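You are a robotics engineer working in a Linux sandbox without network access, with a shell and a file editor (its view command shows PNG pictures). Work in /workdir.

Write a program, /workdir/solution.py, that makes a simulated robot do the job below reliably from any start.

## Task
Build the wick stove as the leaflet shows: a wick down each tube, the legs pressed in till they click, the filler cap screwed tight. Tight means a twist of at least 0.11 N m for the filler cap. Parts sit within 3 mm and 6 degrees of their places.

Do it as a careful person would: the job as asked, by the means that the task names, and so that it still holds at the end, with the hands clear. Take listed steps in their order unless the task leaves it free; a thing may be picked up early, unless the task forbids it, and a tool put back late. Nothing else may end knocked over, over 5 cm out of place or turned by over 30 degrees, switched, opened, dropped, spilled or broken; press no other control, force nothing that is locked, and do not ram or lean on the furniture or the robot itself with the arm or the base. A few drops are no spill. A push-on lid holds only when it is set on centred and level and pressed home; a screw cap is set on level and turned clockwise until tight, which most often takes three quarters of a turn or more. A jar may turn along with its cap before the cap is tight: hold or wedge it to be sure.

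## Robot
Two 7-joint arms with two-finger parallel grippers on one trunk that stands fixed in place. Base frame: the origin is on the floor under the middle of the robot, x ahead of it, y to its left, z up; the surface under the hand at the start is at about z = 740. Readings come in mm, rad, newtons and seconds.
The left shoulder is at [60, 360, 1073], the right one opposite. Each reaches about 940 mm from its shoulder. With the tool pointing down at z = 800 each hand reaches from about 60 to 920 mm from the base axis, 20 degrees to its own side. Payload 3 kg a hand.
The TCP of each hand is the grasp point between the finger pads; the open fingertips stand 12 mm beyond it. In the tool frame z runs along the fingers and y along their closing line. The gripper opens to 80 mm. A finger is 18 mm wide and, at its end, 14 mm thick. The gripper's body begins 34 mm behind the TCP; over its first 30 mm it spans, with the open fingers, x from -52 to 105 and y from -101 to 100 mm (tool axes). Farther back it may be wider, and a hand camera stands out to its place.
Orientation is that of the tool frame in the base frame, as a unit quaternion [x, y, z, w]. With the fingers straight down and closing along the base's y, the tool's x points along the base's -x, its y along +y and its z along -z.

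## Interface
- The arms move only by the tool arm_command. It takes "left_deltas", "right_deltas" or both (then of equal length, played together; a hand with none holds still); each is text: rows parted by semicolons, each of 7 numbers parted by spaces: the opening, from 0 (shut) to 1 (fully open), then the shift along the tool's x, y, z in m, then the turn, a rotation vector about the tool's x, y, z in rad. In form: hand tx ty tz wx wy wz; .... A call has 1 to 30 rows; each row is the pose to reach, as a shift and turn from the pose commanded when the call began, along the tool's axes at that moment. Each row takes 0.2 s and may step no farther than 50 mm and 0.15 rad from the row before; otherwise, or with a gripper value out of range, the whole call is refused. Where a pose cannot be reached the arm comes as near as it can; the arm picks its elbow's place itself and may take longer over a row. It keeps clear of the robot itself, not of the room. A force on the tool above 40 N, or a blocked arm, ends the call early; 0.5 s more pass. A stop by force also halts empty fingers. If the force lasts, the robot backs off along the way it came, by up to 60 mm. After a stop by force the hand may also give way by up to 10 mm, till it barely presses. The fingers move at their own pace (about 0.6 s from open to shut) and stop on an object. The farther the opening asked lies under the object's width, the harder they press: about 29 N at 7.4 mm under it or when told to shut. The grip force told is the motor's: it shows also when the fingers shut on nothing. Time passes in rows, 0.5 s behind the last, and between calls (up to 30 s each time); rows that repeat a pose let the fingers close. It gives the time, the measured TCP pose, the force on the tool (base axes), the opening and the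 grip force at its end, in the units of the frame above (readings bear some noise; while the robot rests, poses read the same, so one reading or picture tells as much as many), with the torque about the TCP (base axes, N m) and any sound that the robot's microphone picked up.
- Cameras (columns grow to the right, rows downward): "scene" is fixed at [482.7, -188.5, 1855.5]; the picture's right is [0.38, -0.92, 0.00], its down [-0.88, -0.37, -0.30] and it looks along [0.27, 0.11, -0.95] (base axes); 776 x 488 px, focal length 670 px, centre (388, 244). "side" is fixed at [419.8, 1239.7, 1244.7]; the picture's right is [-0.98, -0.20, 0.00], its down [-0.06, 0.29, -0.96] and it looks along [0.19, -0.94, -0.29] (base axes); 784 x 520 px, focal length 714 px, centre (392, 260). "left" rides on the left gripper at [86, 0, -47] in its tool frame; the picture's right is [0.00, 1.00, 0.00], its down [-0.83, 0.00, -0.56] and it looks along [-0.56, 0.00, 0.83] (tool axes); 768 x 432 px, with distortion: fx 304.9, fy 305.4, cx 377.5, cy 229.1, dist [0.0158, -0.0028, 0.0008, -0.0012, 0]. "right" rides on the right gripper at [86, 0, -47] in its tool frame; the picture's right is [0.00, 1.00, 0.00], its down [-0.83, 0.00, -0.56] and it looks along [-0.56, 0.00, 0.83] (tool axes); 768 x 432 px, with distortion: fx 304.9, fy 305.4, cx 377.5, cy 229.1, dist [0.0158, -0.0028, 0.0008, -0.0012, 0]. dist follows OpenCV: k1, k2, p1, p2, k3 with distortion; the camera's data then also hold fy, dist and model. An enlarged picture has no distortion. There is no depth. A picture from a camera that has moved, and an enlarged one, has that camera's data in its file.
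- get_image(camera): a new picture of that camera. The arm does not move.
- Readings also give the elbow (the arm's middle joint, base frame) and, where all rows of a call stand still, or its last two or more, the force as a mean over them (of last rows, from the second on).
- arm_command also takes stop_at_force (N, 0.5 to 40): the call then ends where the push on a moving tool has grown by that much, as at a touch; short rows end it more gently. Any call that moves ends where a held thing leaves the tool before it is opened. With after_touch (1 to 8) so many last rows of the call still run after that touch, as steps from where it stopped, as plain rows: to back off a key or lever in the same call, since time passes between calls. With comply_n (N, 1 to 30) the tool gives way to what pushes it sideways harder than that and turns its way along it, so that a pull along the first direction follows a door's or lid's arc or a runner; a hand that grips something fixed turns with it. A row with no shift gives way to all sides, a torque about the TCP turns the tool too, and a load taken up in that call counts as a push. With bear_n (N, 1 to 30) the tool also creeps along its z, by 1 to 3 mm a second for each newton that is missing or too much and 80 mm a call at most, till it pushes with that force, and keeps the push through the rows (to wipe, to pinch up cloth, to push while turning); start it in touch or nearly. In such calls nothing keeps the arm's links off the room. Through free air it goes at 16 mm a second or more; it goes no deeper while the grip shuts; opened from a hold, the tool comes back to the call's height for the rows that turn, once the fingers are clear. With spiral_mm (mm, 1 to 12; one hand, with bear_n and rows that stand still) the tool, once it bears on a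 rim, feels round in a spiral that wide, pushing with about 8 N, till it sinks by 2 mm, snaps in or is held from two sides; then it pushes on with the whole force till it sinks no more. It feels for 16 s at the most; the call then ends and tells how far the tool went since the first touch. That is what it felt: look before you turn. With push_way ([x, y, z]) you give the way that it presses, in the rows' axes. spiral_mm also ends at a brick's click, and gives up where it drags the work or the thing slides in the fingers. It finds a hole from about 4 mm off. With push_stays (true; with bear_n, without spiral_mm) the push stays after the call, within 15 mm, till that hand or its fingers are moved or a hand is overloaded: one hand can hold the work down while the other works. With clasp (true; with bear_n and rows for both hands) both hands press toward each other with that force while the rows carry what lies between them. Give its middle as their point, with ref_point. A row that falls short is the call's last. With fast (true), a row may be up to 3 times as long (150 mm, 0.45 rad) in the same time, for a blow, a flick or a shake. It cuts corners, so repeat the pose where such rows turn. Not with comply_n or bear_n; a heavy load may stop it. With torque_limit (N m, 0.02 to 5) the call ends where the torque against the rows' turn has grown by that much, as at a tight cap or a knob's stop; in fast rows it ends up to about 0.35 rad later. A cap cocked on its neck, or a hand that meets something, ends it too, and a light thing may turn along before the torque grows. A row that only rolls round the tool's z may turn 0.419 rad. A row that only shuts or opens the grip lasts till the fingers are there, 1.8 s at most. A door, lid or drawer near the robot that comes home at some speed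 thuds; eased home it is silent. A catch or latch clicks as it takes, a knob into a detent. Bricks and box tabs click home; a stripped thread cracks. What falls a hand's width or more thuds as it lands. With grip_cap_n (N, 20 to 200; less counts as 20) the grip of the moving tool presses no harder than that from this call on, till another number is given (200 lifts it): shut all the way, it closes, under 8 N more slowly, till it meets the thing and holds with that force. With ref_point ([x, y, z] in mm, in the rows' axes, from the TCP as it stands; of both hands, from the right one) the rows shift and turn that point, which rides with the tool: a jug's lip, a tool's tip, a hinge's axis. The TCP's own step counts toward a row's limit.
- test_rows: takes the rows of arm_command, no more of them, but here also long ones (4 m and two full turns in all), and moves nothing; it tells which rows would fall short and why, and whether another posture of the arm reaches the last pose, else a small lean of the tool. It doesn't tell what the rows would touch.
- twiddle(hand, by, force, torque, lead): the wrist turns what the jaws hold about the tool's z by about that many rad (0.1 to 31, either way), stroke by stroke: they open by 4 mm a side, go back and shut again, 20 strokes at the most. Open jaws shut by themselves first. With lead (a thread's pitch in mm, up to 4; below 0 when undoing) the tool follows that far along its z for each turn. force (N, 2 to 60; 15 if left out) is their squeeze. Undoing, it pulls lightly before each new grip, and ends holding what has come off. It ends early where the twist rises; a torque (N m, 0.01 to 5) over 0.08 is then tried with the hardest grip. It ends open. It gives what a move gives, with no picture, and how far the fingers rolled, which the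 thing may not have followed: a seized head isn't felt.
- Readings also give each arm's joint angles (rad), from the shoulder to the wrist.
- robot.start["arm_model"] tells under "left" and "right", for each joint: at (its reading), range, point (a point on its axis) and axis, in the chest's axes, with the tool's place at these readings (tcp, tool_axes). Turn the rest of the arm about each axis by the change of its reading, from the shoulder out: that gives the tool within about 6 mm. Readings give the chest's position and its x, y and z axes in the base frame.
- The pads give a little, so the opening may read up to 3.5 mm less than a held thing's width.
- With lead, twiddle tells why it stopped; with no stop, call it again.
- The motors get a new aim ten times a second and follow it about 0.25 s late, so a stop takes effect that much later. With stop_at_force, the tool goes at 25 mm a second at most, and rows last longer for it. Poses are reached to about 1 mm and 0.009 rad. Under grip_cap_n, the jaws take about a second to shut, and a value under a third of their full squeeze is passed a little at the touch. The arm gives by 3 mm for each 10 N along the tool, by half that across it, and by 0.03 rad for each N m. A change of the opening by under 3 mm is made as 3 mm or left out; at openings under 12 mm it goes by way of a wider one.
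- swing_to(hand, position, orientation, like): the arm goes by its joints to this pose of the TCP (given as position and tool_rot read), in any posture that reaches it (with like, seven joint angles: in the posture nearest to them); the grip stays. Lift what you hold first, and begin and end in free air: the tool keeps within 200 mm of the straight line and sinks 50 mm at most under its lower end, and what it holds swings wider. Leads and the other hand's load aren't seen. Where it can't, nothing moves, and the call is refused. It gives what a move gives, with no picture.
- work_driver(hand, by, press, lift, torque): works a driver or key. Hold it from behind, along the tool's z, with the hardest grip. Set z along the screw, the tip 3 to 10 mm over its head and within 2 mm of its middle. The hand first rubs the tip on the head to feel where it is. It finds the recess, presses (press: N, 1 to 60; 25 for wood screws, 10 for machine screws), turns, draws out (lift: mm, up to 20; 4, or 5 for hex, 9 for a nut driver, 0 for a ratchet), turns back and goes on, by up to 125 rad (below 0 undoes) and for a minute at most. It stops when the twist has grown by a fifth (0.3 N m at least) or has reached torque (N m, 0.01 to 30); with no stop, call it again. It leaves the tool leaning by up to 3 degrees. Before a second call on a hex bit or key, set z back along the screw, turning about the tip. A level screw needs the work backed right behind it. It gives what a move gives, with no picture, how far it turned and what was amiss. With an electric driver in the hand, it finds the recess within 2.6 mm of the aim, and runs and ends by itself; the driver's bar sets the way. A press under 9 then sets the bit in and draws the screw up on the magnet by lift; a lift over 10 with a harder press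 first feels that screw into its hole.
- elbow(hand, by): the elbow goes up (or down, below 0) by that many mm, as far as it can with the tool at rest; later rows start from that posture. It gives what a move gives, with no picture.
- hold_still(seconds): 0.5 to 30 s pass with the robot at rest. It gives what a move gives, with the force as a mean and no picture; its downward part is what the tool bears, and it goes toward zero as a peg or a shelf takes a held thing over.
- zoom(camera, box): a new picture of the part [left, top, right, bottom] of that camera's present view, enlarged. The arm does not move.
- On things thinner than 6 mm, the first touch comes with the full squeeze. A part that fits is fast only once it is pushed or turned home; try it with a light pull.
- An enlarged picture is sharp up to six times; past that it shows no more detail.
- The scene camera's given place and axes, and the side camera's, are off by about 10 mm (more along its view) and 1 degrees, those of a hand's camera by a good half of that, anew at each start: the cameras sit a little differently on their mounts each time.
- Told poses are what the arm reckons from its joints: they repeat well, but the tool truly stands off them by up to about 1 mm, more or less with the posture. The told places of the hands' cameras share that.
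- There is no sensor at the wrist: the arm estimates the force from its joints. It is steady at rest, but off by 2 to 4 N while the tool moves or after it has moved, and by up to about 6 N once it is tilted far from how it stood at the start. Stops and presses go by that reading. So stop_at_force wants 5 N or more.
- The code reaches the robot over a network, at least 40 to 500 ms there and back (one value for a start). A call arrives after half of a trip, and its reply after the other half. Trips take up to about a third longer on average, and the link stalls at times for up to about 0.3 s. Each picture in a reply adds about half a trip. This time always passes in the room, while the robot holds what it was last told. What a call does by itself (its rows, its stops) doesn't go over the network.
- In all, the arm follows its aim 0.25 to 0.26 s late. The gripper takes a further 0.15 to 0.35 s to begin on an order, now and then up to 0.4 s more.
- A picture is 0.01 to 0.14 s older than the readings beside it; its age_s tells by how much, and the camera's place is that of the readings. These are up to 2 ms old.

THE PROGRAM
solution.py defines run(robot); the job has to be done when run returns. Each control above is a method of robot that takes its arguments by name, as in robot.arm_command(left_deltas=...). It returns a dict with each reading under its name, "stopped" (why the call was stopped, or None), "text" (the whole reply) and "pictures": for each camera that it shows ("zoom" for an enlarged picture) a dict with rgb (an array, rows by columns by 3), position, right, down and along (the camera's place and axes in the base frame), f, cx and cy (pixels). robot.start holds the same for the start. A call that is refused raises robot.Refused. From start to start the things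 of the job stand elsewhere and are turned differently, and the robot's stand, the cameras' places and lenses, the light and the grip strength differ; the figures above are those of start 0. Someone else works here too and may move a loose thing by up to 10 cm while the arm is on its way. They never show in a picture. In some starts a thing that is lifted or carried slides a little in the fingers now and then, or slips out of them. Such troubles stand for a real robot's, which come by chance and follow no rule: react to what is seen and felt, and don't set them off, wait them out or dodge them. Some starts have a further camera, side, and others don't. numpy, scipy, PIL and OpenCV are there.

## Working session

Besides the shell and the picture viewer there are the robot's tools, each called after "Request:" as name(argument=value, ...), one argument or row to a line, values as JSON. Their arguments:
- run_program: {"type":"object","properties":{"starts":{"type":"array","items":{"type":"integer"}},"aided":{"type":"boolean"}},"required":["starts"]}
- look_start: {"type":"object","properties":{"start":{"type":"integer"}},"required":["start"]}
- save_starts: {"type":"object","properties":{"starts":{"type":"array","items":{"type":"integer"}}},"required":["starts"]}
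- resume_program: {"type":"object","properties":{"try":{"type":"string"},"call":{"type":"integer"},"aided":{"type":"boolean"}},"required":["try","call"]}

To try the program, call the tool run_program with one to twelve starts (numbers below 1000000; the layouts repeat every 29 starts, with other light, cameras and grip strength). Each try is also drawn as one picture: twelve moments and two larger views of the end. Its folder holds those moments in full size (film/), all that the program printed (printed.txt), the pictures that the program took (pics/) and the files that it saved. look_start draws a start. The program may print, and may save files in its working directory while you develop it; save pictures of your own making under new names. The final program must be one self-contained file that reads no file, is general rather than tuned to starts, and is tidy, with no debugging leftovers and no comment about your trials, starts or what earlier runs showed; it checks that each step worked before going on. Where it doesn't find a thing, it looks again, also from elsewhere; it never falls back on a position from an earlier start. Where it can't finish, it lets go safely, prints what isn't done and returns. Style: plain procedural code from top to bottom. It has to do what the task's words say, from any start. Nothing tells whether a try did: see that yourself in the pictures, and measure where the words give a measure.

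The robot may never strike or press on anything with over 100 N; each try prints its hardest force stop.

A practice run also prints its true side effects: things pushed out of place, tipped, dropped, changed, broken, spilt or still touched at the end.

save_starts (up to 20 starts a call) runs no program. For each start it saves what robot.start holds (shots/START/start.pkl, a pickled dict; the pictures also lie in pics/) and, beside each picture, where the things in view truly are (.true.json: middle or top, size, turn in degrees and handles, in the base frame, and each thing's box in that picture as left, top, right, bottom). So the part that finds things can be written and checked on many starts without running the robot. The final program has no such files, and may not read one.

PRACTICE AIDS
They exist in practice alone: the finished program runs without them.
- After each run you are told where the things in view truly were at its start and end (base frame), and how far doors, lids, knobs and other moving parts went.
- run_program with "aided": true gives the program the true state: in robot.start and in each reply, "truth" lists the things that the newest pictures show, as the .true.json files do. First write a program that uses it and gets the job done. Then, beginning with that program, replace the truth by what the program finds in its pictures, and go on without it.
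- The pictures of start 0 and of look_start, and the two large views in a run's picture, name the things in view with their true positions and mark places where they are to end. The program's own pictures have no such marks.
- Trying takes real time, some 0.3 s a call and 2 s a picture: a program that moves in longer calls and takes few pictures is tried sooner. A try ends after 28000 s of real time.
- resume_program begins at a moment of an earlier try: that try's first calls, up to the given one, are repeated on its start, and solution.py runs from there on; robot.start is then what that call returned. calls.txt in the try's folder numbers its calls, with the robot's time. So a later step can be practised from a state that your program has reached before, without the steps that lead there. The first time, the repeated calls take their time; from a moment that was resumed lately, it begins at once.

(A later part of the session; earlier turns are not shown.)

Request:
run_program(
  starts=[1,2,3,4,5,6,7,8,9,11,13,14],
  aided=true,
)

```text
start 1: the program ran to its end; ended at 78 s after 52 calls; force stops 0; side effects: none; picture: runs/011_start1/film.png
truly, at the start (base frame, mm): stove tank middle [793.0, -55.0, 792.0], turned -92.0 degrees; cotton wick middle [631.0, 194.0, 777.0], turned -76.0 degrees; cotton wick middle [669.0, 204.0, 777.0], turned -76.0 degrees; cotton wick middle [640.0, 156.0, 777.0], turned -76.0 degrees; cotton wick middle [679.0, 165.0, 777.0], turned -76.0 degrees; cotton wick middle [650.0, 117.0, 777.0], turned -76.0 degrees; cotton wick middle [689.0, 126.0, 777.0], turned -76.0 degrees; small burner sleeve middle [659.0, 377.0, 776.0], turned 88.0 degrees; large burner sleeve middle [797.0, 173.0, 775.0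], turned -81.0 degrees; pan ring middle [797.0, -365.0, 755.0], turned -73.0 degrees; filler cap middle [602.0, 32.0, 751.0], turned -156.0 degrees; stove leg middle [604.0, -275.0, 811.0], turned -83.0 degrees; stove leg middle [610.0, -320.0, 811.0], turned -83.0 degrees; stove leg middle [615.0, -365.0, 811.0], turned -83.0 degrees; leg block middle [610.0, -320.0, 755.0], turned -83.0 degrees; wick block middle [660.0, 160.0, 753.0], turned -76.0 degrees
truly, at the end (base frame, mm): stove tank middle [793.0, -55.0, 792.0], turned -92.0 degrees; cotton wick middle [631.0, 194.0, 777.0], turned -76.0 degrees; cotton wick middle [669.0, 204.0, 777.0], turned -76.0 degrees; cotton wick middle [640.0, 156.0, 777.0], turned -76.0 degrees; cotton wick middle [679.0, 165.0, 777.0], turned -76.0 degrees; cotton wick middle [650.0, 117.0, 777.0], turned -76.0 degrees; cotton wick middle [689.0, 126.0, 777.0], turned -76.0 degrees; small burner sleeve middle [659.0, 377.0, 776.0], turned 88.0 degrees; large burner sleeve middle [797.0, 173.0, 775.0], turned -81.0 degrees; pan ring middle [797.0, -365.0, 755.0], turned -73.0 degrees; filler cap middle [602.0, 32.0, 751.0], turned -156.0 degrees; stove leg middle [604.0, -275.0, 811.0], turned -83.0 degrees; stove leg middle [610.0, -320.0, 811.0], turned -83.0 degrees; stove leg middle [615.0, -365.0, 811.0], turned -83.0 degrees; leg block middle [610.0, -320.0, 755.0], turned -83.0 degrees; wick block middle [660.0, 160.0, 753.0], turned -76.0 degrees

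start 2: the program ran to its end; ended at 80 s after 52 calls; force stops 0; side effects: none; picture: runs/011_start2/film.png
truly, at the start (base frame, mm): stove tank middle [821.0, -12.0, 792.0], turned -98.0 degrees; cotton wick middle [575.0, 209.0, 777.0], turned -93.0 degrees; cotton wick middle [615.0, 207.0, 777.0], turned -93.0 degrees; cotton wick middle [573.0, 169.0, 777.0], turned -93.0 degrees; cotton wick middle [613.0, 167.0, 777.0], turned -93.0 degrees; cotton wick middle [571.0, 129.0, 777.0], turned -93.0 degrees; cotton wick middle [611.0, 127.0, 777.0], turned -93.0 degrees; small burner sleeve middle [700.0, 451.0, 776.0], turned -32.0 degrees; large burner sleeve middle [830.0, 232.0, 775.0], turned -124.0 degrees; pan ring middle [811.0, -387.0, 755.0], turned 147.0 degrees; filler cap middle [591.0, -392.0, 751.0], turned 2.0 degrees; stove leg middle [618.0, -178.0, 811.0], turned -94.0 degrees; stove leg middle [615.0, -223.0, 811.0], turned -94.0 degrees; stove leg middle [613.0, -268.0, 811.0], turned -94.0 degrees; wick block middle [593.0, 168.0, 753.0], turned -93.0 degrees; leg block middle [615.0, -223.0, 755.0], turned -94.0 degrees
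truly, at the end (base frame, mm): stove tank middle [821.0, -12.0, 792.0], turned -98.0 degrees; cotton wick middle [575.0, 209.0, 777.0], turned -93.0 degrees; cotton wick middle [615.0, 207.0, 777.0], turned -93.0 degrees; cotton wick middle [573.0, 169.0, 777.0], turned -93.0 degrees; cotton wick middle [613.0, 167.0, 777.0], turned -93.0 degrees; cotton wick middle [571.0, 129.0, 777.0], turned -93.0 degrees; cotton wick middle [611.0, 127.0, 777.0], turned -93.0 degrees; small burner sleeve middle [700.0, 451.0, 776.0], turned -32.0 degrees; large burner sleeve middle [830.0, 232.0, 775.0], turned -124.0 degrees; pan ring middle [811.0, -387.0, 755.0], turned 147.0 degrees; filler cap middle [591.0, -392.0, 751.0], turned 2.0 degrees; stove leg middle [618.0, -178.0, 811.0], turned -94.0 degrees; stove leg middle [615.0, -223.0, 811.0], turned -94.0 degrees; stove leg middle [613.0, -268.0, 811.0], turned -94.0 degrees; leg block middle [615.0, -223.0, 755.0], turned -94.0 degrees; wick block middle [593.0, 168.0, 753.0], turned -93.0 degrees

start 3: the program ran to its end; ended at 83 s after 52 calls; force stops 0; side effects: none; picture: runs/011_start3/film.png
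truly, at the start (base frame, mm): stove tank middle [797.0, 23.0, 792.0], turned -86.0 degrees; cotton wick middle [610.0, 293.0, 777.0], turned -95.0 degrees; cotton wick middle [650.0, 289.0, 777.0], turned -95.0 degrees; cotton wick middle [607.0, 253.0, 777.0], turned -95.0 degrees; cotton wick middle [646.0, 249.0, 777.0], turned -95.0 degrees; cotton wick middle [603.0, 213.0, 777.0], turned -95.0 degrees; cotton wick middle [643.0, 209.0, 777.0], turned -95.0 degrees; small burner sleeve middle [714.0, 389.0, 776.0], turned 152.0 degrees; large burner sleeve middle [882.0, 277.0, 775.0], turned 16.0 degrees; pan ring middle [789.0, -265.0, 755.0], turned 166.0 degrees; filler cap middle [603.0, 96.0, 751.0], turned 116.0 degrees; stove leg middle [603.0, -110.0, 811.0], turned -92.0 degrees; stove leg middle [601.0, -155.0, 811.0], turned -92.0 degrees; stove leg middle [599.0, -200.0, 811.0], turned -92.0 degrees; wick block middle [627.0, 251.0, 753.0], turned -95.0 degrees; leg block middle [601.0, -155.0, 755.0], turned -92.0 degrees
truly, at the end (base frame, mm): stove tank middle [797.0, 23.0, 792.0], turned -86.0 degrees; cotton wick middle [610.0, 293.0, 777.0], turned -95.0 degrees; cotton wick middle [650.0, 289.0, 777.0], turned -95.0 degrees; cotton wick middle [607.0, 253.0, 777.0], turned -95.0 degrees; cotton wick middle [646.0, 249.0, 777.0], turned -95.0 degrees; cotton wick middle [603.0, 213.0, 777.0], turned -95.0 degrees; cotton wick middle [643.0, 209.0, 777.0], turned -95.0 degrees; small burner sleeve middle [714.0, 389.0, 776.0], turned 152.0 degrees; large burner sleeve middle [882.0, 277.0, 775.0], turned 16.0 degrees; pan ring middle [789.0, -265.0, 755.0], turned 166.0 degrees; filler cap middle [603.0, 96.0, 751.0], turned 116.0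 degrees; stove leg middle [603.0, -110.0, 811.0], turned -92.0 degrees; stove leg middle [601.0, -155.0, 811.0], turned -92.0 degrees; stove leg middle [599.0, -200.0, 811.0], turned -92.0 degrees; wick block middle [627.0, 251.0, 753.0], turned -95.0 degrees; leg block middle [601.0, -155.0, 755.0], turned -92.0 degrees

start 4: the program ran to its end; ended at 77 s after 52 calls; force stops 0; side effects: none; picture: runs/011_start4/film.png
truly, at the start (base frame, mm): stove tank middle [795.0, -43.0, 792.0], turned -18.0 degrees; cotton wick middle [632.0, 245.0, 777.0], turned -63.0 degrees; cotton wick middle [668.0, 264.0, 777.0], turned -63.0 degrees; cotton wick middle [651.0, 210.0, 777.0], turned -63.0 degrees; cotton wick middle [686.0, 228.0, 777.0], turned -63.0 degrees; cotton wick middle [669.0, 174.0, 777.0], turned -63.0 degrees; cotton wick middle [705.0, 193.0, 777.0], turned -63.0 degrees; small burner sleeve middle [771.0, 405.0, 776.0], turned 21.0 degrees; large burner sleeve middle [910.0, 224.0, 775.0], turned -103.0 degrees; pan ring middle [817.0, -448.0, 755.0], turned 3.0 degrees; filler cap middle [576.0, 36.0, 751.0], turned 41.0 degrees; stove leg middle [648.0, -281.0, 811.0], turned -113.0 degrees; stove leg middle [630.0, -322.0, 811.0], turned -113.0 degrees; stove leg middle [612.0, -364.0, 811.0], turned -113.0 degrees; wick block middle [668.0, 219.0, 753.0], turned -63.0 degrees; leg block middle [630.0, -322.0, 755.0], turned -113.0 degrees
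truly, at the end (base frame, mm): stove tank middle [795.0, -43.0, 792.0], turned -18.0 degrees; cotton wick middle [632.0, 245.0, 777.0], turned -63.0 degrees; cotton wick middle [668.0, 264.0, 777.0], turned -63.0 degrees; cotton wick middle [651.0, 210.0, 777.0], turned -63.0 degrees; cotton wick middle [686.0, 228.0, 777.0], turned -63.0 degrees; cotton wick middle [669.0, 174.0, 777.0], turned -63.0 degrees; cotton wick middle [705.0, 193.0, 777.0], turned -63.0 degrees; small burner sleeve middle [771.0, 405.0, 776.0], turned 21.0 degrees; large burner sleeve middle [910.0, 224.0, 775.0], turned -103.0 degrees; pan ring middle [817.0, -448.0, 755.0], turned 3.0 degrees; filler cap middle [576.0, 36.0, 751.0], turned 41.0 degrees; stove leg middle [648.0, -281.0, 811.0], turned -113.0 degrees; stove leg middle [630.0, -322.0, 811.0], turned -113.0 degrees; stove leg middle [612.0, -364.0, 811.0], turned -113.0 degrees; leg block middle [630.0, -322.0, 755.0], turned -113.0 degrees; wick block middle [668.0, 219.0, 753.0], turned -63.0 degrees

start 5: the program ran to its end; ended at 86 s after 52 calls; force stops 0; side effects: none; picture: runs/011_start5/film.png
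truly, at the start (base frame, mm): stove tank middle [823.0, 47.0, 792.0], turned -91.0 degrees; cotton wick middle [597.0, 332.0, 777.0], turned -104.0 degrees; cotton wick middle [635.0, 322.0, 777.0], turned -104.0 degrees; cotton wick middle [587.0, 293.0, 777.0], turned -104.0 degrees; cotton wick middle [625.0, 283.0, 777.0], turned -104.0 degrees; cotton wick middle [577.0, 255.0, 777.0], turned -104.0 degrees; cotton wick middle [615.0, 245.0, 777.0], turned -104.0 degrees; small burner sleeve middle [633.0, 408.0, 776.0], turned 98.0 degrees; large burner sleeve middle [908.0, 258.0, 775.0], turned -69.0 degrees; pan ring middle [794.0, -297.0, 755.0], turned 6.0 degrees; filler cap middle [615.0, 95.0, 751.0], turned 129.0 degrees; stove leg middle [620.0, -60.0, 811.0], turned -87.0 degrees; stove leg middle [622.0, -105.0, 811.0], turned -87.0 degrees; stove leg middle [625.0, -150.0, 811.0], turned -87.0 degrees; leg block middle [622.0, -105.0, 755.0], turned -87.0 degrees; wick block middle [606.0, 288.0, 753.0], turned -104.0 degrees
truly, at the end (base frame, mm): stove tank middle [823.0, 47.0, 792.0], turned -91.0 degrees; cotton wick middle [597.0, 332.0, 777.0], turned -104.0 degrees; cotton wick middle [635.0, 322.0, 777.0], turned -104.0 degrees; cotton wick middle [587.0, 293.0, 777.0], turned -104.0 degrees; cotton wick middle [625.0, 283.0, 777.0], turned -104.0 degrees; cotton wick middle [577.0, 255.0, 777.0], turned -104.0 degrees; cotton wick middle [615.0, 245.0, 777.0], turned -104.0 degrees; small burner sleeve middle [633.0, 408.0, 776.0], turned 98.0 degrees; large burner sleeve middle [908.0, 258.0, 775.0], turned -69.0 degrees; pan ring middle [794.0, -297.0, 755.0], turned 6.0 degrees; filler cap middle [615.0, 95.0, 751.0], turned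 129.0 degrees; stove leg middle [620.0, -60.0, 811.0], turned -87.0 degrees; stove leg middle [622.0, -105.0, 811.0], turned -87.0 degrees; stove leg middle [625.0, -150.0, 811.0], turned -87.0 degrees; wick block middle [606.0, 288.0, 753.0], turned -104.0 degrees; leg block middle [622.0, -105.0, 755.0], turned -87.0 degrees

start 6: the program ran to its end; ended at 103 s after 52 calls; force stops 0; side effects: none; picture: runs/011_start6/film.png
truly, at the start (base frame, mm): stove tank middle [779.0, 65.0, 792.0], turned -92.0 degrees; cotton wick middle [574.0, 328.0, 777.0], turned -93.0 degrees; cotton wick middle [614.0, 325.0, 777.0], turned -93.0 degrees; cotton wick middle [571.0, 288.0, 777.0], turned -93.0 degrees; cotton wick middle [611.0, 285.0, 777.0], turned -93.0 degrees; cotton wick middle [569.0, 248.0, 777.0], turned -93.0 degrees; cotton wick middle [609.0, 245.0, 777.0], turned -93.0 degrees; small burner sleeve middle [898.0, 300.0, 776.0], turned 144.0 degrees; large burner sleeve middle [771.0, 416.0, 775.0], turned -8.0 degrees; pan ring middle [808.0, -213.0, 755.0], turned 5.0 degrees; filler cap middle [547.0, -161.0, 751.0], turned 5.0 degrees; stove leg middle [612.0, -136.0, 811.0], turned -88.0 degrees; stove leg middle [613.0, -181.0, 811.0], turned -88.0 degrees; stove leg middle [615.0, -226.0, 811.0], turned -88.0 degrees; wick block middle [591.0, 287.0, 753.0], turned -93.0 degrees; leg block middle [613.0, -181.0, 755.0], turned -88.0 degrees
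truly, at the end (base frame, mm): stove tank middle [836.0, 147.0, 792.0], turned -92.0 degrees; cotton wick middle [574.0, 328.0, 777.0], turned -93.0 degrees; cotton wick middle [614.0, 325.0, 777.0], turned -93.0 degrees; cotton wick middle [571.0, 288.0, 777.0], turned -93.0 degrees; cotton wick middle [611.0, 285.0, 777.0], turned -93.0 degrees; cotton wick middle [569.0, 248.0, 777.0], turned -93.0 degrees; cotton wick middle [609.0, 245.0, 777.0], turned -93.0 degrees; small burner sleeve middle [898.0, 300.0, 776.0], turned 144.0 degrees; large burner sleeve middle [771.0, 416.0, 775.0], turned -8.0 degrees; pan ring middle [808.0, -213.0, 755.0], turned 5.0 degrees; filler cap middle [547.0, -161.0, 751.0], turned 5.0 degrees; stove leg middle [612.0, -136.0, 811.0], turned -88.0 degrees; stove leg middle [613.0, -181.0, 811.0], turned -88.0 degrees; stove leg middle [615.0, -226.0, 811.0], turned -88.0 degrees; wick block middle [591.0, 287.0, 753.0], turned -93.0 degrees; leg block middle [613.0, -181.0, 755.0], turned -88.0 degrees
MOVED stove tank [779.  65. 792.] [830.0, 139.0, 792.0] cal1
MOVED stove tank [830. 139. 792.] [836.0, 147.0, 792.0] cal2

start 7: the program ran to its end; ended at 86 s after 52 calls; force stops 0; side effects: none; picture: runs/011_start7/film.png
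truly, at the start (base frame, mm): stove tank middle [824.0, 74.0, 792.0], turned -97.0 degrees; cotton wick middle [646.0, 381.0, 777.0], turned -95.0 degrees; cotton wick middle [686.0, 378.0, 777.0], turned -95.0 degrees; cotton wick middle [642.0, 341.0, 777.0], turned -95.0 degrees; cotton wick middle [682.0, 338.0, 777.0], turned -95.0 degrees; cotton wick middle [639.0, 301.0, 777.0], turned -95.0 degrees; cotton wick middle [679.0, 298.0, 777.0], turned -95.0 degrees; small burner sleeve middle [766.0, 355.0, 776.0], turned 164.0 degrees; large burner sleeve middle [911.0, 340.0, 775.0], turned -120.0 degrees; pan ring middle [815.0, -239.0, 755.0], turned 64.0 degrees; filler cap middle [621.0, 138.0, 751.0], turned 159.0 degrees; stove leg middle [617.0, -16.0, 811.0], turned -91.0 degrees; stove leg middle [616.0, -61.0, 811.0], turned -91.0 degrees; stove leg middle [615.0, -106.0, 811.0], turned -91.0 degrees; wick block middle [662.0, 339.0, 753.0], turned -95.0 degrees; leg block middle [616.0, -61.0, 755.0], turned -91.0 degrees
truly, at the end (base frame, mm): stove tank middle [824.0, 74.0, 792.0], turned -97.0 degrees; cotton wick middle [646.0, 381.0, 777.0], turned -95.0 degrees; cotton wick middle [686.0, 378.0, 777.0], turned -95.0 degrees; cotton wick middle [642.0, 341.0, 777.0], turned -95.0 degrees; cotton wick middle [682.0, 338.0, 777.0], turned -95.0 degrees; cotton wick middle [639.0, 301.0, 777.0], turned -95.0 degrees; cotton wick middle [679.0, 298.0, 777.0], turned -95.0 degrees; small burner sleeve middle [766.0, 355.0, 776.0], turned 164.0 degrees; large burner sleeve middle [911.0, 340.0, 775.0], turned -120.0 degrees; pan ring middle [815.0, -239.0, 755.0], turned 64.0 degrees; filler cap middle [621.0, 138.0, 751.0], turned 159.0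 degrees; stove leg middle [617.0, -16.0, 811.0], turned -91.0 degrees; stove leg middle [616.0, -61.0, 811.0], turned -91.0 degrees; stove leg middle [615.0, -106.0, 811.0], turned -91.0 degrees; wick block middle [662.0, 339.0, 753.0], turned -95.0 degrees; leg block middle [616.0, -61.0, 755.0], turned -91.0 degrees

start 8: the program ran to its end; ended at 86 s after 52 calls; force stops 0; side effects: none; picture: runs/011_start8/film.png
truly, at the start (base frame, mm): stove tank middle [796.0, 69.0, 792.0], turned -98.0 degrees; cotton wick middle [698.0, 342.0, 777.0], turned -94.0 degrees; cotton wick middle [737.0, 339.0, 777.0], turned -94.0 degrees; cotton wick middle [695.0, 302.0, 777.0], turned -94.0 degrees; cotton wick middle [735.0, 299.0, 777.0], turned -94.0 degrees; cotton wick middle [692.0, 262.0, 777.0], turned -94.0 degrees; cotton wick middle [732.0, 260.0, 777.0], turned -94.0 degrees; small burner sleeve middle [703.0, 449.0, 776.0], turned 174.0 degrees; large burner sleeve middle [942.0, 330.0, 775.0], turned 179.0 degrees; pan ring middle [827.0, -246.0, 755.0], turned -55.0 degrees; filler cap middle [592.0, 357.0, 751.0], turned -98.0 degrees; stove leg middle [611.0, -186.0, 811.0], turned -92.0 degrees; stove leg middle [609.0, -231.0, 811.0], turned -92.0 degrees; stove leg middle [608.0, -276.0, 811.0], turned -92.0 degrees; leg block middle [609.0, -231.0, 755.0], turned -92.0 degrees; wick block middle [715.0, 301.0, 753.0], turned -94.0 degrees
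truly, at the end (base frame, mm): stove tank middle [796.0, 69.0, 792.0], turned -98.0 degrees; cotton wick middle [698.0, 342.0, 777.0], turned -94.0 degrees; cotton wick middle [737.0, 339.0, 777.0], turned -94.0 degrees; cotton wick middle [695.0, 302.0, 777.0], turned -94.0 degrees; cotton wick middle [735.0, 299.0, 777.0], turned -94.0 degrees; cotton wick middle [692.0, 262.0, 777.0], turned -94.0 degrees; cotton wick middle [732.0, 260.0, 777.0], turned -94.0 degrees; small burner sleeve middle [703.0, 449.0, 776.0], turned 174.0 degrees; large burner sleeve middle [942.0, 330.0, 775.0], turned 179.0 degrees; pan ring middle [827.0, -246.0, 755.0], turned -55.0 degrees; filler cap middle [592.0, 357.0, 751.0], turned -98.0 degrees; stove leg middle [611.0, -186.0, 811.0], turned -92.0 degrees; stove leg middle [609.0, -231.0, 811.0], turned -92.0 degrees; stove leg middle [608.0, -276.0, 811.0], turned -92.0 degrees; wick block middle [715.0, 301.0, 753.0], turned -94.0 degrees; leg block middle [609.0, -231.0, 755.0], turned -92.0 degrees

start 9: the program ran to its end; ended at 78 s after 52 calls; force stops 0; side effects: none; picture: runs/011_start9/film.png
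truly, at the start (base frame, mm): stove tank middle [805.0, 71.0, 792.0], turned -80.0 degrees; cotton wick middle [677.0, 335.0, 777.0], turned -91.0 degrees; cotton wick middle [716.0, 334.0, 777.0], turned -91.0 degrees; cotton wick middle [676.0, 295.0, 777.0], turned -91.0 degrees; cotton wick middle [716.0, 294.0, 777.0], turned -91.0 degrees; cotton wick middle [675.0, 255.0, 777.0], turned -91.0 degrees; cotton wick middle [715.0, 254.0, 777.0], turned -91.0 degrees; small burner sleeve middle [624.0, 428.0, 776.0], turned -8.0 degrees; large burner sleeve middle [924.0, 309.0, 775.0], turned -12.0 degrees; pan ring middle [847.0, -273.0, 755.0], turned 75.0 degrees; filler cap middle [734.0, -108.0, 751.0], turned 102.0 degrees; stove leg middle [608.0, -163.0, 811.0], turned -106.0 degrees; stove leg middle [596.0, -206.0, 811.0], turned -106.0 degrees; stove leg middle [584.0, -249.0, 811.0], turned -106.0 degrees; leg block middle [596.0, -206.0, 755.0], turned -106.0 degrees; wick block middle [696.0, 294.0, 753.0], turned -91.0 degrees
truly, at the end (base frame, mm): stove tank middle [805.0, 71.0, 792.0], turned -80.0 degrees; cotton wick middle [677.0, 335.0, 777.0], turned -91.0 degrees; cotton wick middle [716.0, 334.0, 777.0], turned -91.0 degrees; cotton wick middle [676.0, 295.0, 777.0], turned -91.0 degrees; cotton wick middle [716.0, 294.0, 777.0], turned -91.0 degrees; cotton wick middle [675.0, 255.0, 777.0], turned -91.0 degrees; cotton wick middle [715.0, 254.0, 777.0], turned -91.0 degrees; small burner sleeve middle [624.0, 428.0, 776.0], turned -8.0 degrees; large burner sleeve middle [924.0, 309.0, 775.0], turned -12.0 degrees; pan ring middle [847.0, -273.0, 755.0], turned 75.0 degrees; filler cap middle [734.0, -108.0, 751.0], turned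 102.0 degrees; stove leg middle [608.0, -163.0, 811.0], turned -106.0 degrees; stove leg middle [596.0, -206.0, 811.0], turned -106.0 degrees; stove leg middle [584.0, -249.0, 811.0], turned -106.0 degrees; wick block middle [696.0, 294.0, 753.0], turned -91.0 degrees; leg block middle [596.0, -206.0, 755.0], turned -106.0 degrees

start 11: the program ran to its end; ended at 84 s after 52 calls; force stops 0; side effects: none; picture: runs/011_start11/film.png
truly, at the start (base frame, mm): stove tank middle [829.0, -11.0, 792.0], turned 163.0 degrees; cotton wick middle [591.0, 303.0, 777.0], turned -85.0 degrees; cotton wick middle [631.0, 307.0, 777.0], turned -85.0 degrees; cotton wick middle [595.0, 263.0, 777.0], turned -85.0 degrees; cotton wick middle [634.0, 267.0, 777.0], turned -85.0 degrees; cotton wick middle [598.0, 224.0, 777.0], turned -85.0 degrees; cotton wick middle [638.0, 227.0, 777.0], turned -85.0 degrees; small burner sleeve middle [874.0, 423.0, 776.0], turned 42.0 degrees; large burner sleeve middle [798.0, 259.0, 775.0], turned -57.0 degrees; pan ring middle [800.0, -327.0, 755.0], turned -85.0 degrees; filler cap middle [568.0, -1.0, 751.0], turned 172.0 degrees; stove leg middle [630.0, -214.0, 811.0], turned -103.0 degrees; stove leg middle [620.0, -258.0, 811.0], turned -103.0 degrees; stove leg middle [610.0, -301.0, 811.0], turned -103.0 degrees; wick block middle [614.0, 265.0, 753.0], turned -85.0 degrees; leg block middle [620.0, -258.0, 755.0], turned -103.0 degrees
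truly, at the end (base frame, mm): stove tank middle [829.0, -11.0, 792.0], turned 163.0 degrees; cotton wick middle [591.0, 303.0, 777.0], turned -85.0 degrees; cotton wick middle [631.0, 307.0, 777.0], turned -85.0 degrees; cotton wick middle [595.0, 263.0, 777.0], turned -85.0 degrees; cotton wick middle [634.0, 267.0, 777.0], turned -85.0 degrees; cotton wick middle [598.0, 224.0, 777.0], turned -85.0 degrees; cotton wick middle [638.0, 227.0, 777.0], turned -85.0 degrees; small burner sleeve middle [874.0, 423.0, 776.0], turned 42.0 degrees; large burner sleeve middle [798.0, 259.0, 775.0], turned -57.0 degrees; pan ring middle [800.0, -327.0, 755.0], turned -85.0 degrees; filler cap middle [568.0, -1.0, 751.0], turned 172.0 degrees; stove leg middle [630.0, -214.0, 811.0], turned -103.0 degrees; stove leg middle [620.0, -258.0, 811.0], turned -103.0 degrees; stove leg middle [610.0, -301.0, 811.0], turned -103.0 degrees; leg block middle [620.0, -258.0, 755.0], turned -103.0 degrees; wick block middle [614.0, 265.0, 753.0], turned -85.0 degrees

start 13: the program ran to its end; ended at 92 s after 52 calls; force stops 0; side effects: none; picture: runs/011_start13/film.png
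truly, at the start (base frame, mm): stove tank middle [802.0, -90.0, 792.0], turned -105.0 degrees; cotton wick middle [621.0, 207.0, 777.0], turned -90.0 degrees; cotton wick middle [661.0, 207.0, 777.0], turned -90.0 degrees; cotton wick middle [621.0, 167.0, 777.0], turned -90.0 degrees; cotton wick middle [661.0, 167.0, 777.0], turned -90.0 degrees; cotton wick middle [622.0, 127.0, 777.0], turned -90.0 degrees; cotton wick middle [662.0, 127.0, 777.0], turned -90.0 degrees; small burner sleeve middle [749.0, 195.0, 776.0], turned 9.0 degrees; large burner sleeve middle [907.0, 161.0, 775.0], turned -151.0 degrees; pan ring middle [813.0, -437.0, 755.0], turned -143.0 degrees; filler cap middle [608.0, -59.0, 751.0], turned -39.0 degrees; stove leg middle [602.0, -231.0, 811.0], turned -85.0 degrees; stove leg middle [606.0, -276.0, 811.0], turned -85.0 degrees; stove leg middle [609.0, -321.0, 811.0], turned -85.0 degrees; wick block middle [641.0, 167.0, 753.0], turned -90.0 degrees; leg block middle [606.0, -276.0, 755.0], turned -85.0 degrees
truly, at the end (base frame, mm): stove tank middle [802.0, -90.0, 792.0], turned -105.0 degrees; cotton wick middle [621.0, 207.0, 777.0], turned -90.0 degrees; cotton wick middle [661.0, 207.0, 777.0], turned -90.0 degrees; cotton wick middle [621.0, 167.0, 777.0], turned -90.0 degrees; cotton wick middle [661.0, 167.0, 777.0], turned -90.0 degrees; cotton wick middle [622.0, 127.0, 777.0], turned -90.0 degrees; cotton wick middle [662.0, 127.0, 777.0], turned -90.0 degrees; small burner sleeve middle [749.0, 195.0, 776.0], turned 9.0 degrees; large burner sleeve middle [907.0, 161.0, 775.0], turned -151.0 degrees; pan ring middle [813.0, -437.0, 755.0], turned -143.0 degrees; filler cap middle [608.0, -59.0, 751.0], turned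 -39.0 degrees; stove leg middle [602.0, -231.0, 811.0], turned -85.0 degrees; stove leg middle [606.0, -276.0, 811.0], turned -85.0 degrees; stove leg middle [609.0, -321.0, 811.0], turned -85.0 degrees; leg block middle [606.0, -276.0, 755.0], turned -85.0 degrees; wick block middle [641.0, 167.0, 753.0], turned -90.0 degrees

start 14: the program ran to its end; ended at 84 s after 52 calls; force stops 0; side effects: none; picture: runs/011_start14/film.png
truly, at the start (base frame, mm): stove tank middle [837.0, -42.0, 792.0], turned -6.0 degrees; cotton wick middle [700.0, 224.0, 777.0], turned -89.0 degrees; cotton wick middle [740.0, 225.0, 777.0], turned -89.0 degrees; cotton wick middle [701.0, 184.0, 777.0], turned -89.0 degrees; cotton wick middle [741.0, 185.0, 777.0], turned -89.0 degrees; cotton wick middle [701.0, 144.0, 777.0], turned -89.0 degrees; cotton wick middle [741.0, 145.0, 777.0], turned -89.0 degrees; small burner sleeve middle [704.0, 386.0, 776.0], turned -5.0 degrees; large burner sleeve middle [869.0, 368.0, 775.0], turned 21.0 degrees; pan ring middle [839.0, -304.0, 755.0], turned -176.0 degrees; filler cap middle [560.0, -6.0, 751.0], turned 99.0 degrees; stove leg middle [592.0, -155.0, 811.0], turned -75.0 degrees; stove leg middle [604.0, -198.0, 811.0], turned -75.0 degrees; stove leg middle [616.0, -242.0, 811.0], turned -75.0 degrees; leg block middle [604.0, -198.0, 755.0], turned -75.0 degrees; wick block middle [721.0, 185.0, 753.0], turned -89.0 degrees
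truly, at the end (base frame, mm): stove tank middle [780.0, -61.0, 792.0], turned -7.0 degrees; cotton wick middle [700.0, 224.0, 777.0], turned -89.0 degrees; cotton wick middle [740.0, 225.0, 777.0], turned -89.0 degrees; cotton wick middle [701.0, 184.0, 777.0], turned -89.0 degrees; cotton wick middle [741.0, 185.0, 777.0], turned -89.0 degrees; cotton wick middle [701.0, 144.0, 777.0], turned -89.0 degrees; cotton wick middle [741.0, 145.0, 777.0], turned -89.0 degrees; small burner sleeve middle [704.0, 386.0, 776.0], turned -5.0 degrees; large burner sleeve middle [869.0, 368.0, 775.0], turned 21.0 degrees; pan ring middle [839.0, -304.0, 755.0], turned -176.0 degrees; filler cap middle [560.0, -6.0, 751.0], turned 99.0 degrees; stove leg middle [592.0, -155.0, 811.0], turned -75.0 degrees; stove leg middle [604.0, -198.0, 811.0], turned -75.0 degrees; stove leg middle [616.0, -242.0, 811.0], turned -75.0 degrees; leg block middle [604.0, -198.0, 755.0], turned -75.0 degrees; wick block middle [721.0, 185.0, 753.0], turned -89.0 degrees
MOVED stove tank [837. -42. 792.] [782.0, -60.0, 792.0] cal1
```

```bash
cd /workdir && ls . dev tools tmp runs && cat dev/lib0.py && cat dev/e8.py
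```

```text
.:
dev
pics
runs
shots
solution.py
start0
tmp
tools

dev:
e1.py
e2.py
e3.py
e4.py
e5.py
e6.py
e7.py
e8.py
lib0.py

runs:
002_start0
003_start0
004_start0
005_start10
006_start10
007_start10
008_start10
009_start10
010_start1
011_start1
011_start11
011_start13
011_start14
011_start2
011_start3
011_start4
011_start5
011_start6
011_start7
011_start8
011_start9

tmp:
a.png
b.png
c.png
fit1.py
free.py

tools:
mont.py
vis.py
import json
import numpy as np
from scipy.spatial.transform import Rotation as Rot
SH={'left':np.array([60.,360.,1073.]),'right':np.array([60.,-360.,1073.])}
R0=np.diag([-1.,1.,-1.])
FLIP={'left':-np.pi,'right':np.pi}
S={}
LOG=[]
def Rz(a): return Rot.from_rotvec([0,0,a]).as_matrix()
def Ry(a): return Rot.from_rotvec([0,a,0]).as_matrix()
def init(robot):
    S['robot']=robot; r=S['r']=dict(robot.start if 'left_width' in robot.start else robot.hold_still(seconds=.5))
    S['grip']={h:(0.0 if r[h+'_grasp_force']>5 else min(1,r[h+'_width']/80)) for h in SH}
def call(name,**k):
    r=getattr(S['robot'],name)(**k)
    S['r'].update(r)
    if r.get('pictures'):
        LOG.append({'name':name,'cams':list(r['pictures']),'cam':k.get('camera'),'tag':S.get('tag'),**{kk:S['r'][kk] for kk in ('left_position','left_tool_rot','right_position','right_tool_rot','left_width','right_width')},'truth':r.get('truth')})
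        json.dump(LOG,open('log.json','w'))
    return r
def pose(h):
    return np.array(S['r'][h+'_position'],float),Rot.from_quat(S['r'][h+'_tool_rot']).as_matrix()
def azim(h,p): return np.arctan2(p[1]-SH[h][1],p[0]-SH[h][0])
def ori(h,p,tilt=0.,roll=None):
    if roll is None: roll=FLIP[h]
    return Rz(azim(h,p))@Ry(-np.radians(tilt))@Rz(roll)@R0
def split(h,p,R):
    z=R[:,2]; ax=np.cross([0,0,-1.],z); s=np.linalg.norm(ax)
    lean=ax/s*np.arctan2(s,-z[2]) if s>1e-9 else np.zeros(3)
    M=Rot.from_rotvec(-lean).as_matrix()@R@R0
    roll=np.arctan2(M[1,0],M[0,0])-azim(h,p)
    mid=np.sign(FLIP[h])*np.pi/4
    return lean,(roll-mid+np.pi)%(2*np.pi)-np.pi+mid+azim(h,p)
def show(h,tag=''):
    r=S['r']
    print(tag,'t',r['t'],'p',r[h+'_position'],'F',r[h+'_ft_force'],'M',r[h+'_moment'],'w',r[h+'_width'],'g',r[h+'_grasp_force'],(r['stopped'] or '')[:90],[l for l in r['text'].split('\n') if not l.startswith(('stopped','t:','left_','right_','chest','left joints','right joints'))] or '')
def move(h,p,R=None,grip=None,step=40.,turn=0.14,hold=0,quiet=False,**k):
    p0,Ra=pose(h); p=np.array(p,float)
    if R is None: R=Ra
    if grip is not None: S['grip'][h]=grip
    l0,y0=split(h,p0,Ra); l1,y1=split(h,p,R)
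    n=int(max(1,np.ceil(np.linalg.norm(p-p0)/step),np.ceil((np.hypot(np.linalg.norm(l1-l0),y1-y0)*1.1)/turn)))
    m=min(n,30-hold)
    rows=[]
    for i in range(1,m+1):
        s=i/n
        Ri=Rot.from_rotvec(l0+s*(l1-l0)).as_matrix()@Rz(y0+s*(y1-y0))@R0
        d=Ra.T@(s*(p-p0))/1000; w=Rot.from_matrix(Ra.T@Ri).as_rotvec()
        rows.append(' '.join('%.6f'%v for v in [S['grip'][h],*d,*w]))
    rows+=[rows[-1]]*hold
    r=call('arm_command',**{h+'_deltas':';'.join(rows)},**k)
    if m<n and not r['stopped']: return move(h,p,R,grip,step,turn,hold,quiet,**k)
    p1,R1=pose(h)
    if not quiet: show(h,'mv e%s'%(np.round(p1-p,1)))
    return r
def jaws(h,mm,**k):
    S['grip'][h]=mm/80
    r=call('arm_command',**{h+'_deltas':'%.4f 0 0 0 0 0 0;%.4f 0 0 0 0 0 0'%(mm/80,mm/80)},**k)
    show(h,'jaws %s'%mm)
    return r
def truth(name,r=None):
    return [t for t in (r or S['robot'].start)['truth'] if t['name']==name]
def project(h,P):
    p,R=pose(h)
    q=R.T@(np.array(P,float)-p)-np.array([86.,0,-47.])
    c=np.array([q[1],-.827*q[0]-.562*q[2],-.562*q[0]+.827*q[2]])
    return np.array([377.5+305*c[0]/c[2],229.1+305*c[1]/c[2]]),c[2]
def zoom_at(h,P,rad):
    (u,v),d=project(h,P); s=rad*305/d
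    box=[int(max(0,u-s)),int(max(0,v-s)),int(min(768,u+s)),int(min(432,v+s))]
    r=call('zoom',camera=h,box=box)
    return r
def zoom_fixed(cam,P,rad):
    c=S['robot'].start.get('pictures',{}).get(cam) or S[cam]
    q=np.array(P,float)-c['position']; d=q@c['along']
    u=c['cx']+c['f']*(q@c['right'])/d; v=c['cy']+c['f']*(q@c['down'])/d; s=rad*c['f']/d
    H,W=c['rgb'].shape[:2]
    return call('zoom',camera=cam,box=[int(max(0,u-s)),int(max(0,v-s)),int(min(W,u+s)),int(min(H,v+s))])

def tr(name,cam='side',quiet=False):
    r=call('get_image',camera=cam)
    for t in truth(name,r):
        if not quiet: print('   TRUTH',t['name'],t['centre'],t['yaw'],t['tilt'],t['foot_top_z'],{k:v for k,v in t.items() if k not in ('name','centre','yaw','tilt','foot_top_z','size')} or '')
    return truth(name,r)
def U(a): return np.array([np.cos(a),np.sin(a),0])
def at(p,z): return np.array([p[0],p[1],z],float)
def go(h,p,R=None,**k): return move(h,p,R,quiet=True,**k)
K={}
def note(r):
    for t in r.get('truth',[]):
        n=t['name']
        if n in('cotton wick','stove leg'): continue
        if n in K and np.hypot(*(K[n]-t['centre'])[:2])>3: print('MOVED',n,K[n],t['centre'],S.get('tag'))
        K[n]=np.array(t['centre'])
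def run(robot):
    init(robot); note(robot.start)
    PARK={'left':[660,430,1060],'right':[660,-370,1060]}
    for h in ('right','left'): go(h,PARK[h],ori(h,PARK[h],20))
    for h,sg in (('left',1),('right',-1)):
        P=[715,260*sg,1090]; go(h,P,ori(h,P,34)); S['tag']='survey'; note(call('zoom',camera=h,box=[0,0,768,432]))
        T=at(K['stove tank'],835); u=U(azim(h,T)); D=np.hypot(*(T-SH[h])[:2])
        for k,(tilt,roll,far,z,off) in enumerate([(34,1,850,970,-45),(20,1,830,910,-20),(0,.5,770,950,0),(0,0,770,930,0)]):
            P=at(SH[h]+u*min(D+off,far),z); go(h,P,ori(h,P,tilt,roll*FLIP[h])); S['tag']='cal%d'%k; note(zoom_at(h,T,105))
        go(h,at(P,980)); go(h,at(P,980),ori(h,P,20))
        for n,top,rad,tilt,g in {'left':[('wick block',809,80,20,.3),('small burner sleeve',812,55,20,1),('large burner sleeve',810,80,30,.3),('filler cap',762,40,0,.6)],'right':[('leg block',877,60,20,.3),('pan ring',771,130,10,.3),('filler cap',762,40,0,.6)]}[h]:
            if n=='filler cap' and K[n][1]*sg<0: continue
            Q=at(K[n],top); u=U(azim(h,Q)); D=np.hypot(*(Q-SH[h])[:2])
            P=at(SH[h]+u*min(D-(50 if n=='pan ring' else 0),780+2.5*tilt),max(top+60,905)); R=ori(h,P,tilt)
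            go(h,at(P,960),R,grip=g); go(h,P,R); S['tag']=n; note(zoom_at(h,Q,rad)); go(h,at(P,960),R)
        go(h,PARK[h],ori(h,PARK[h],20))
```

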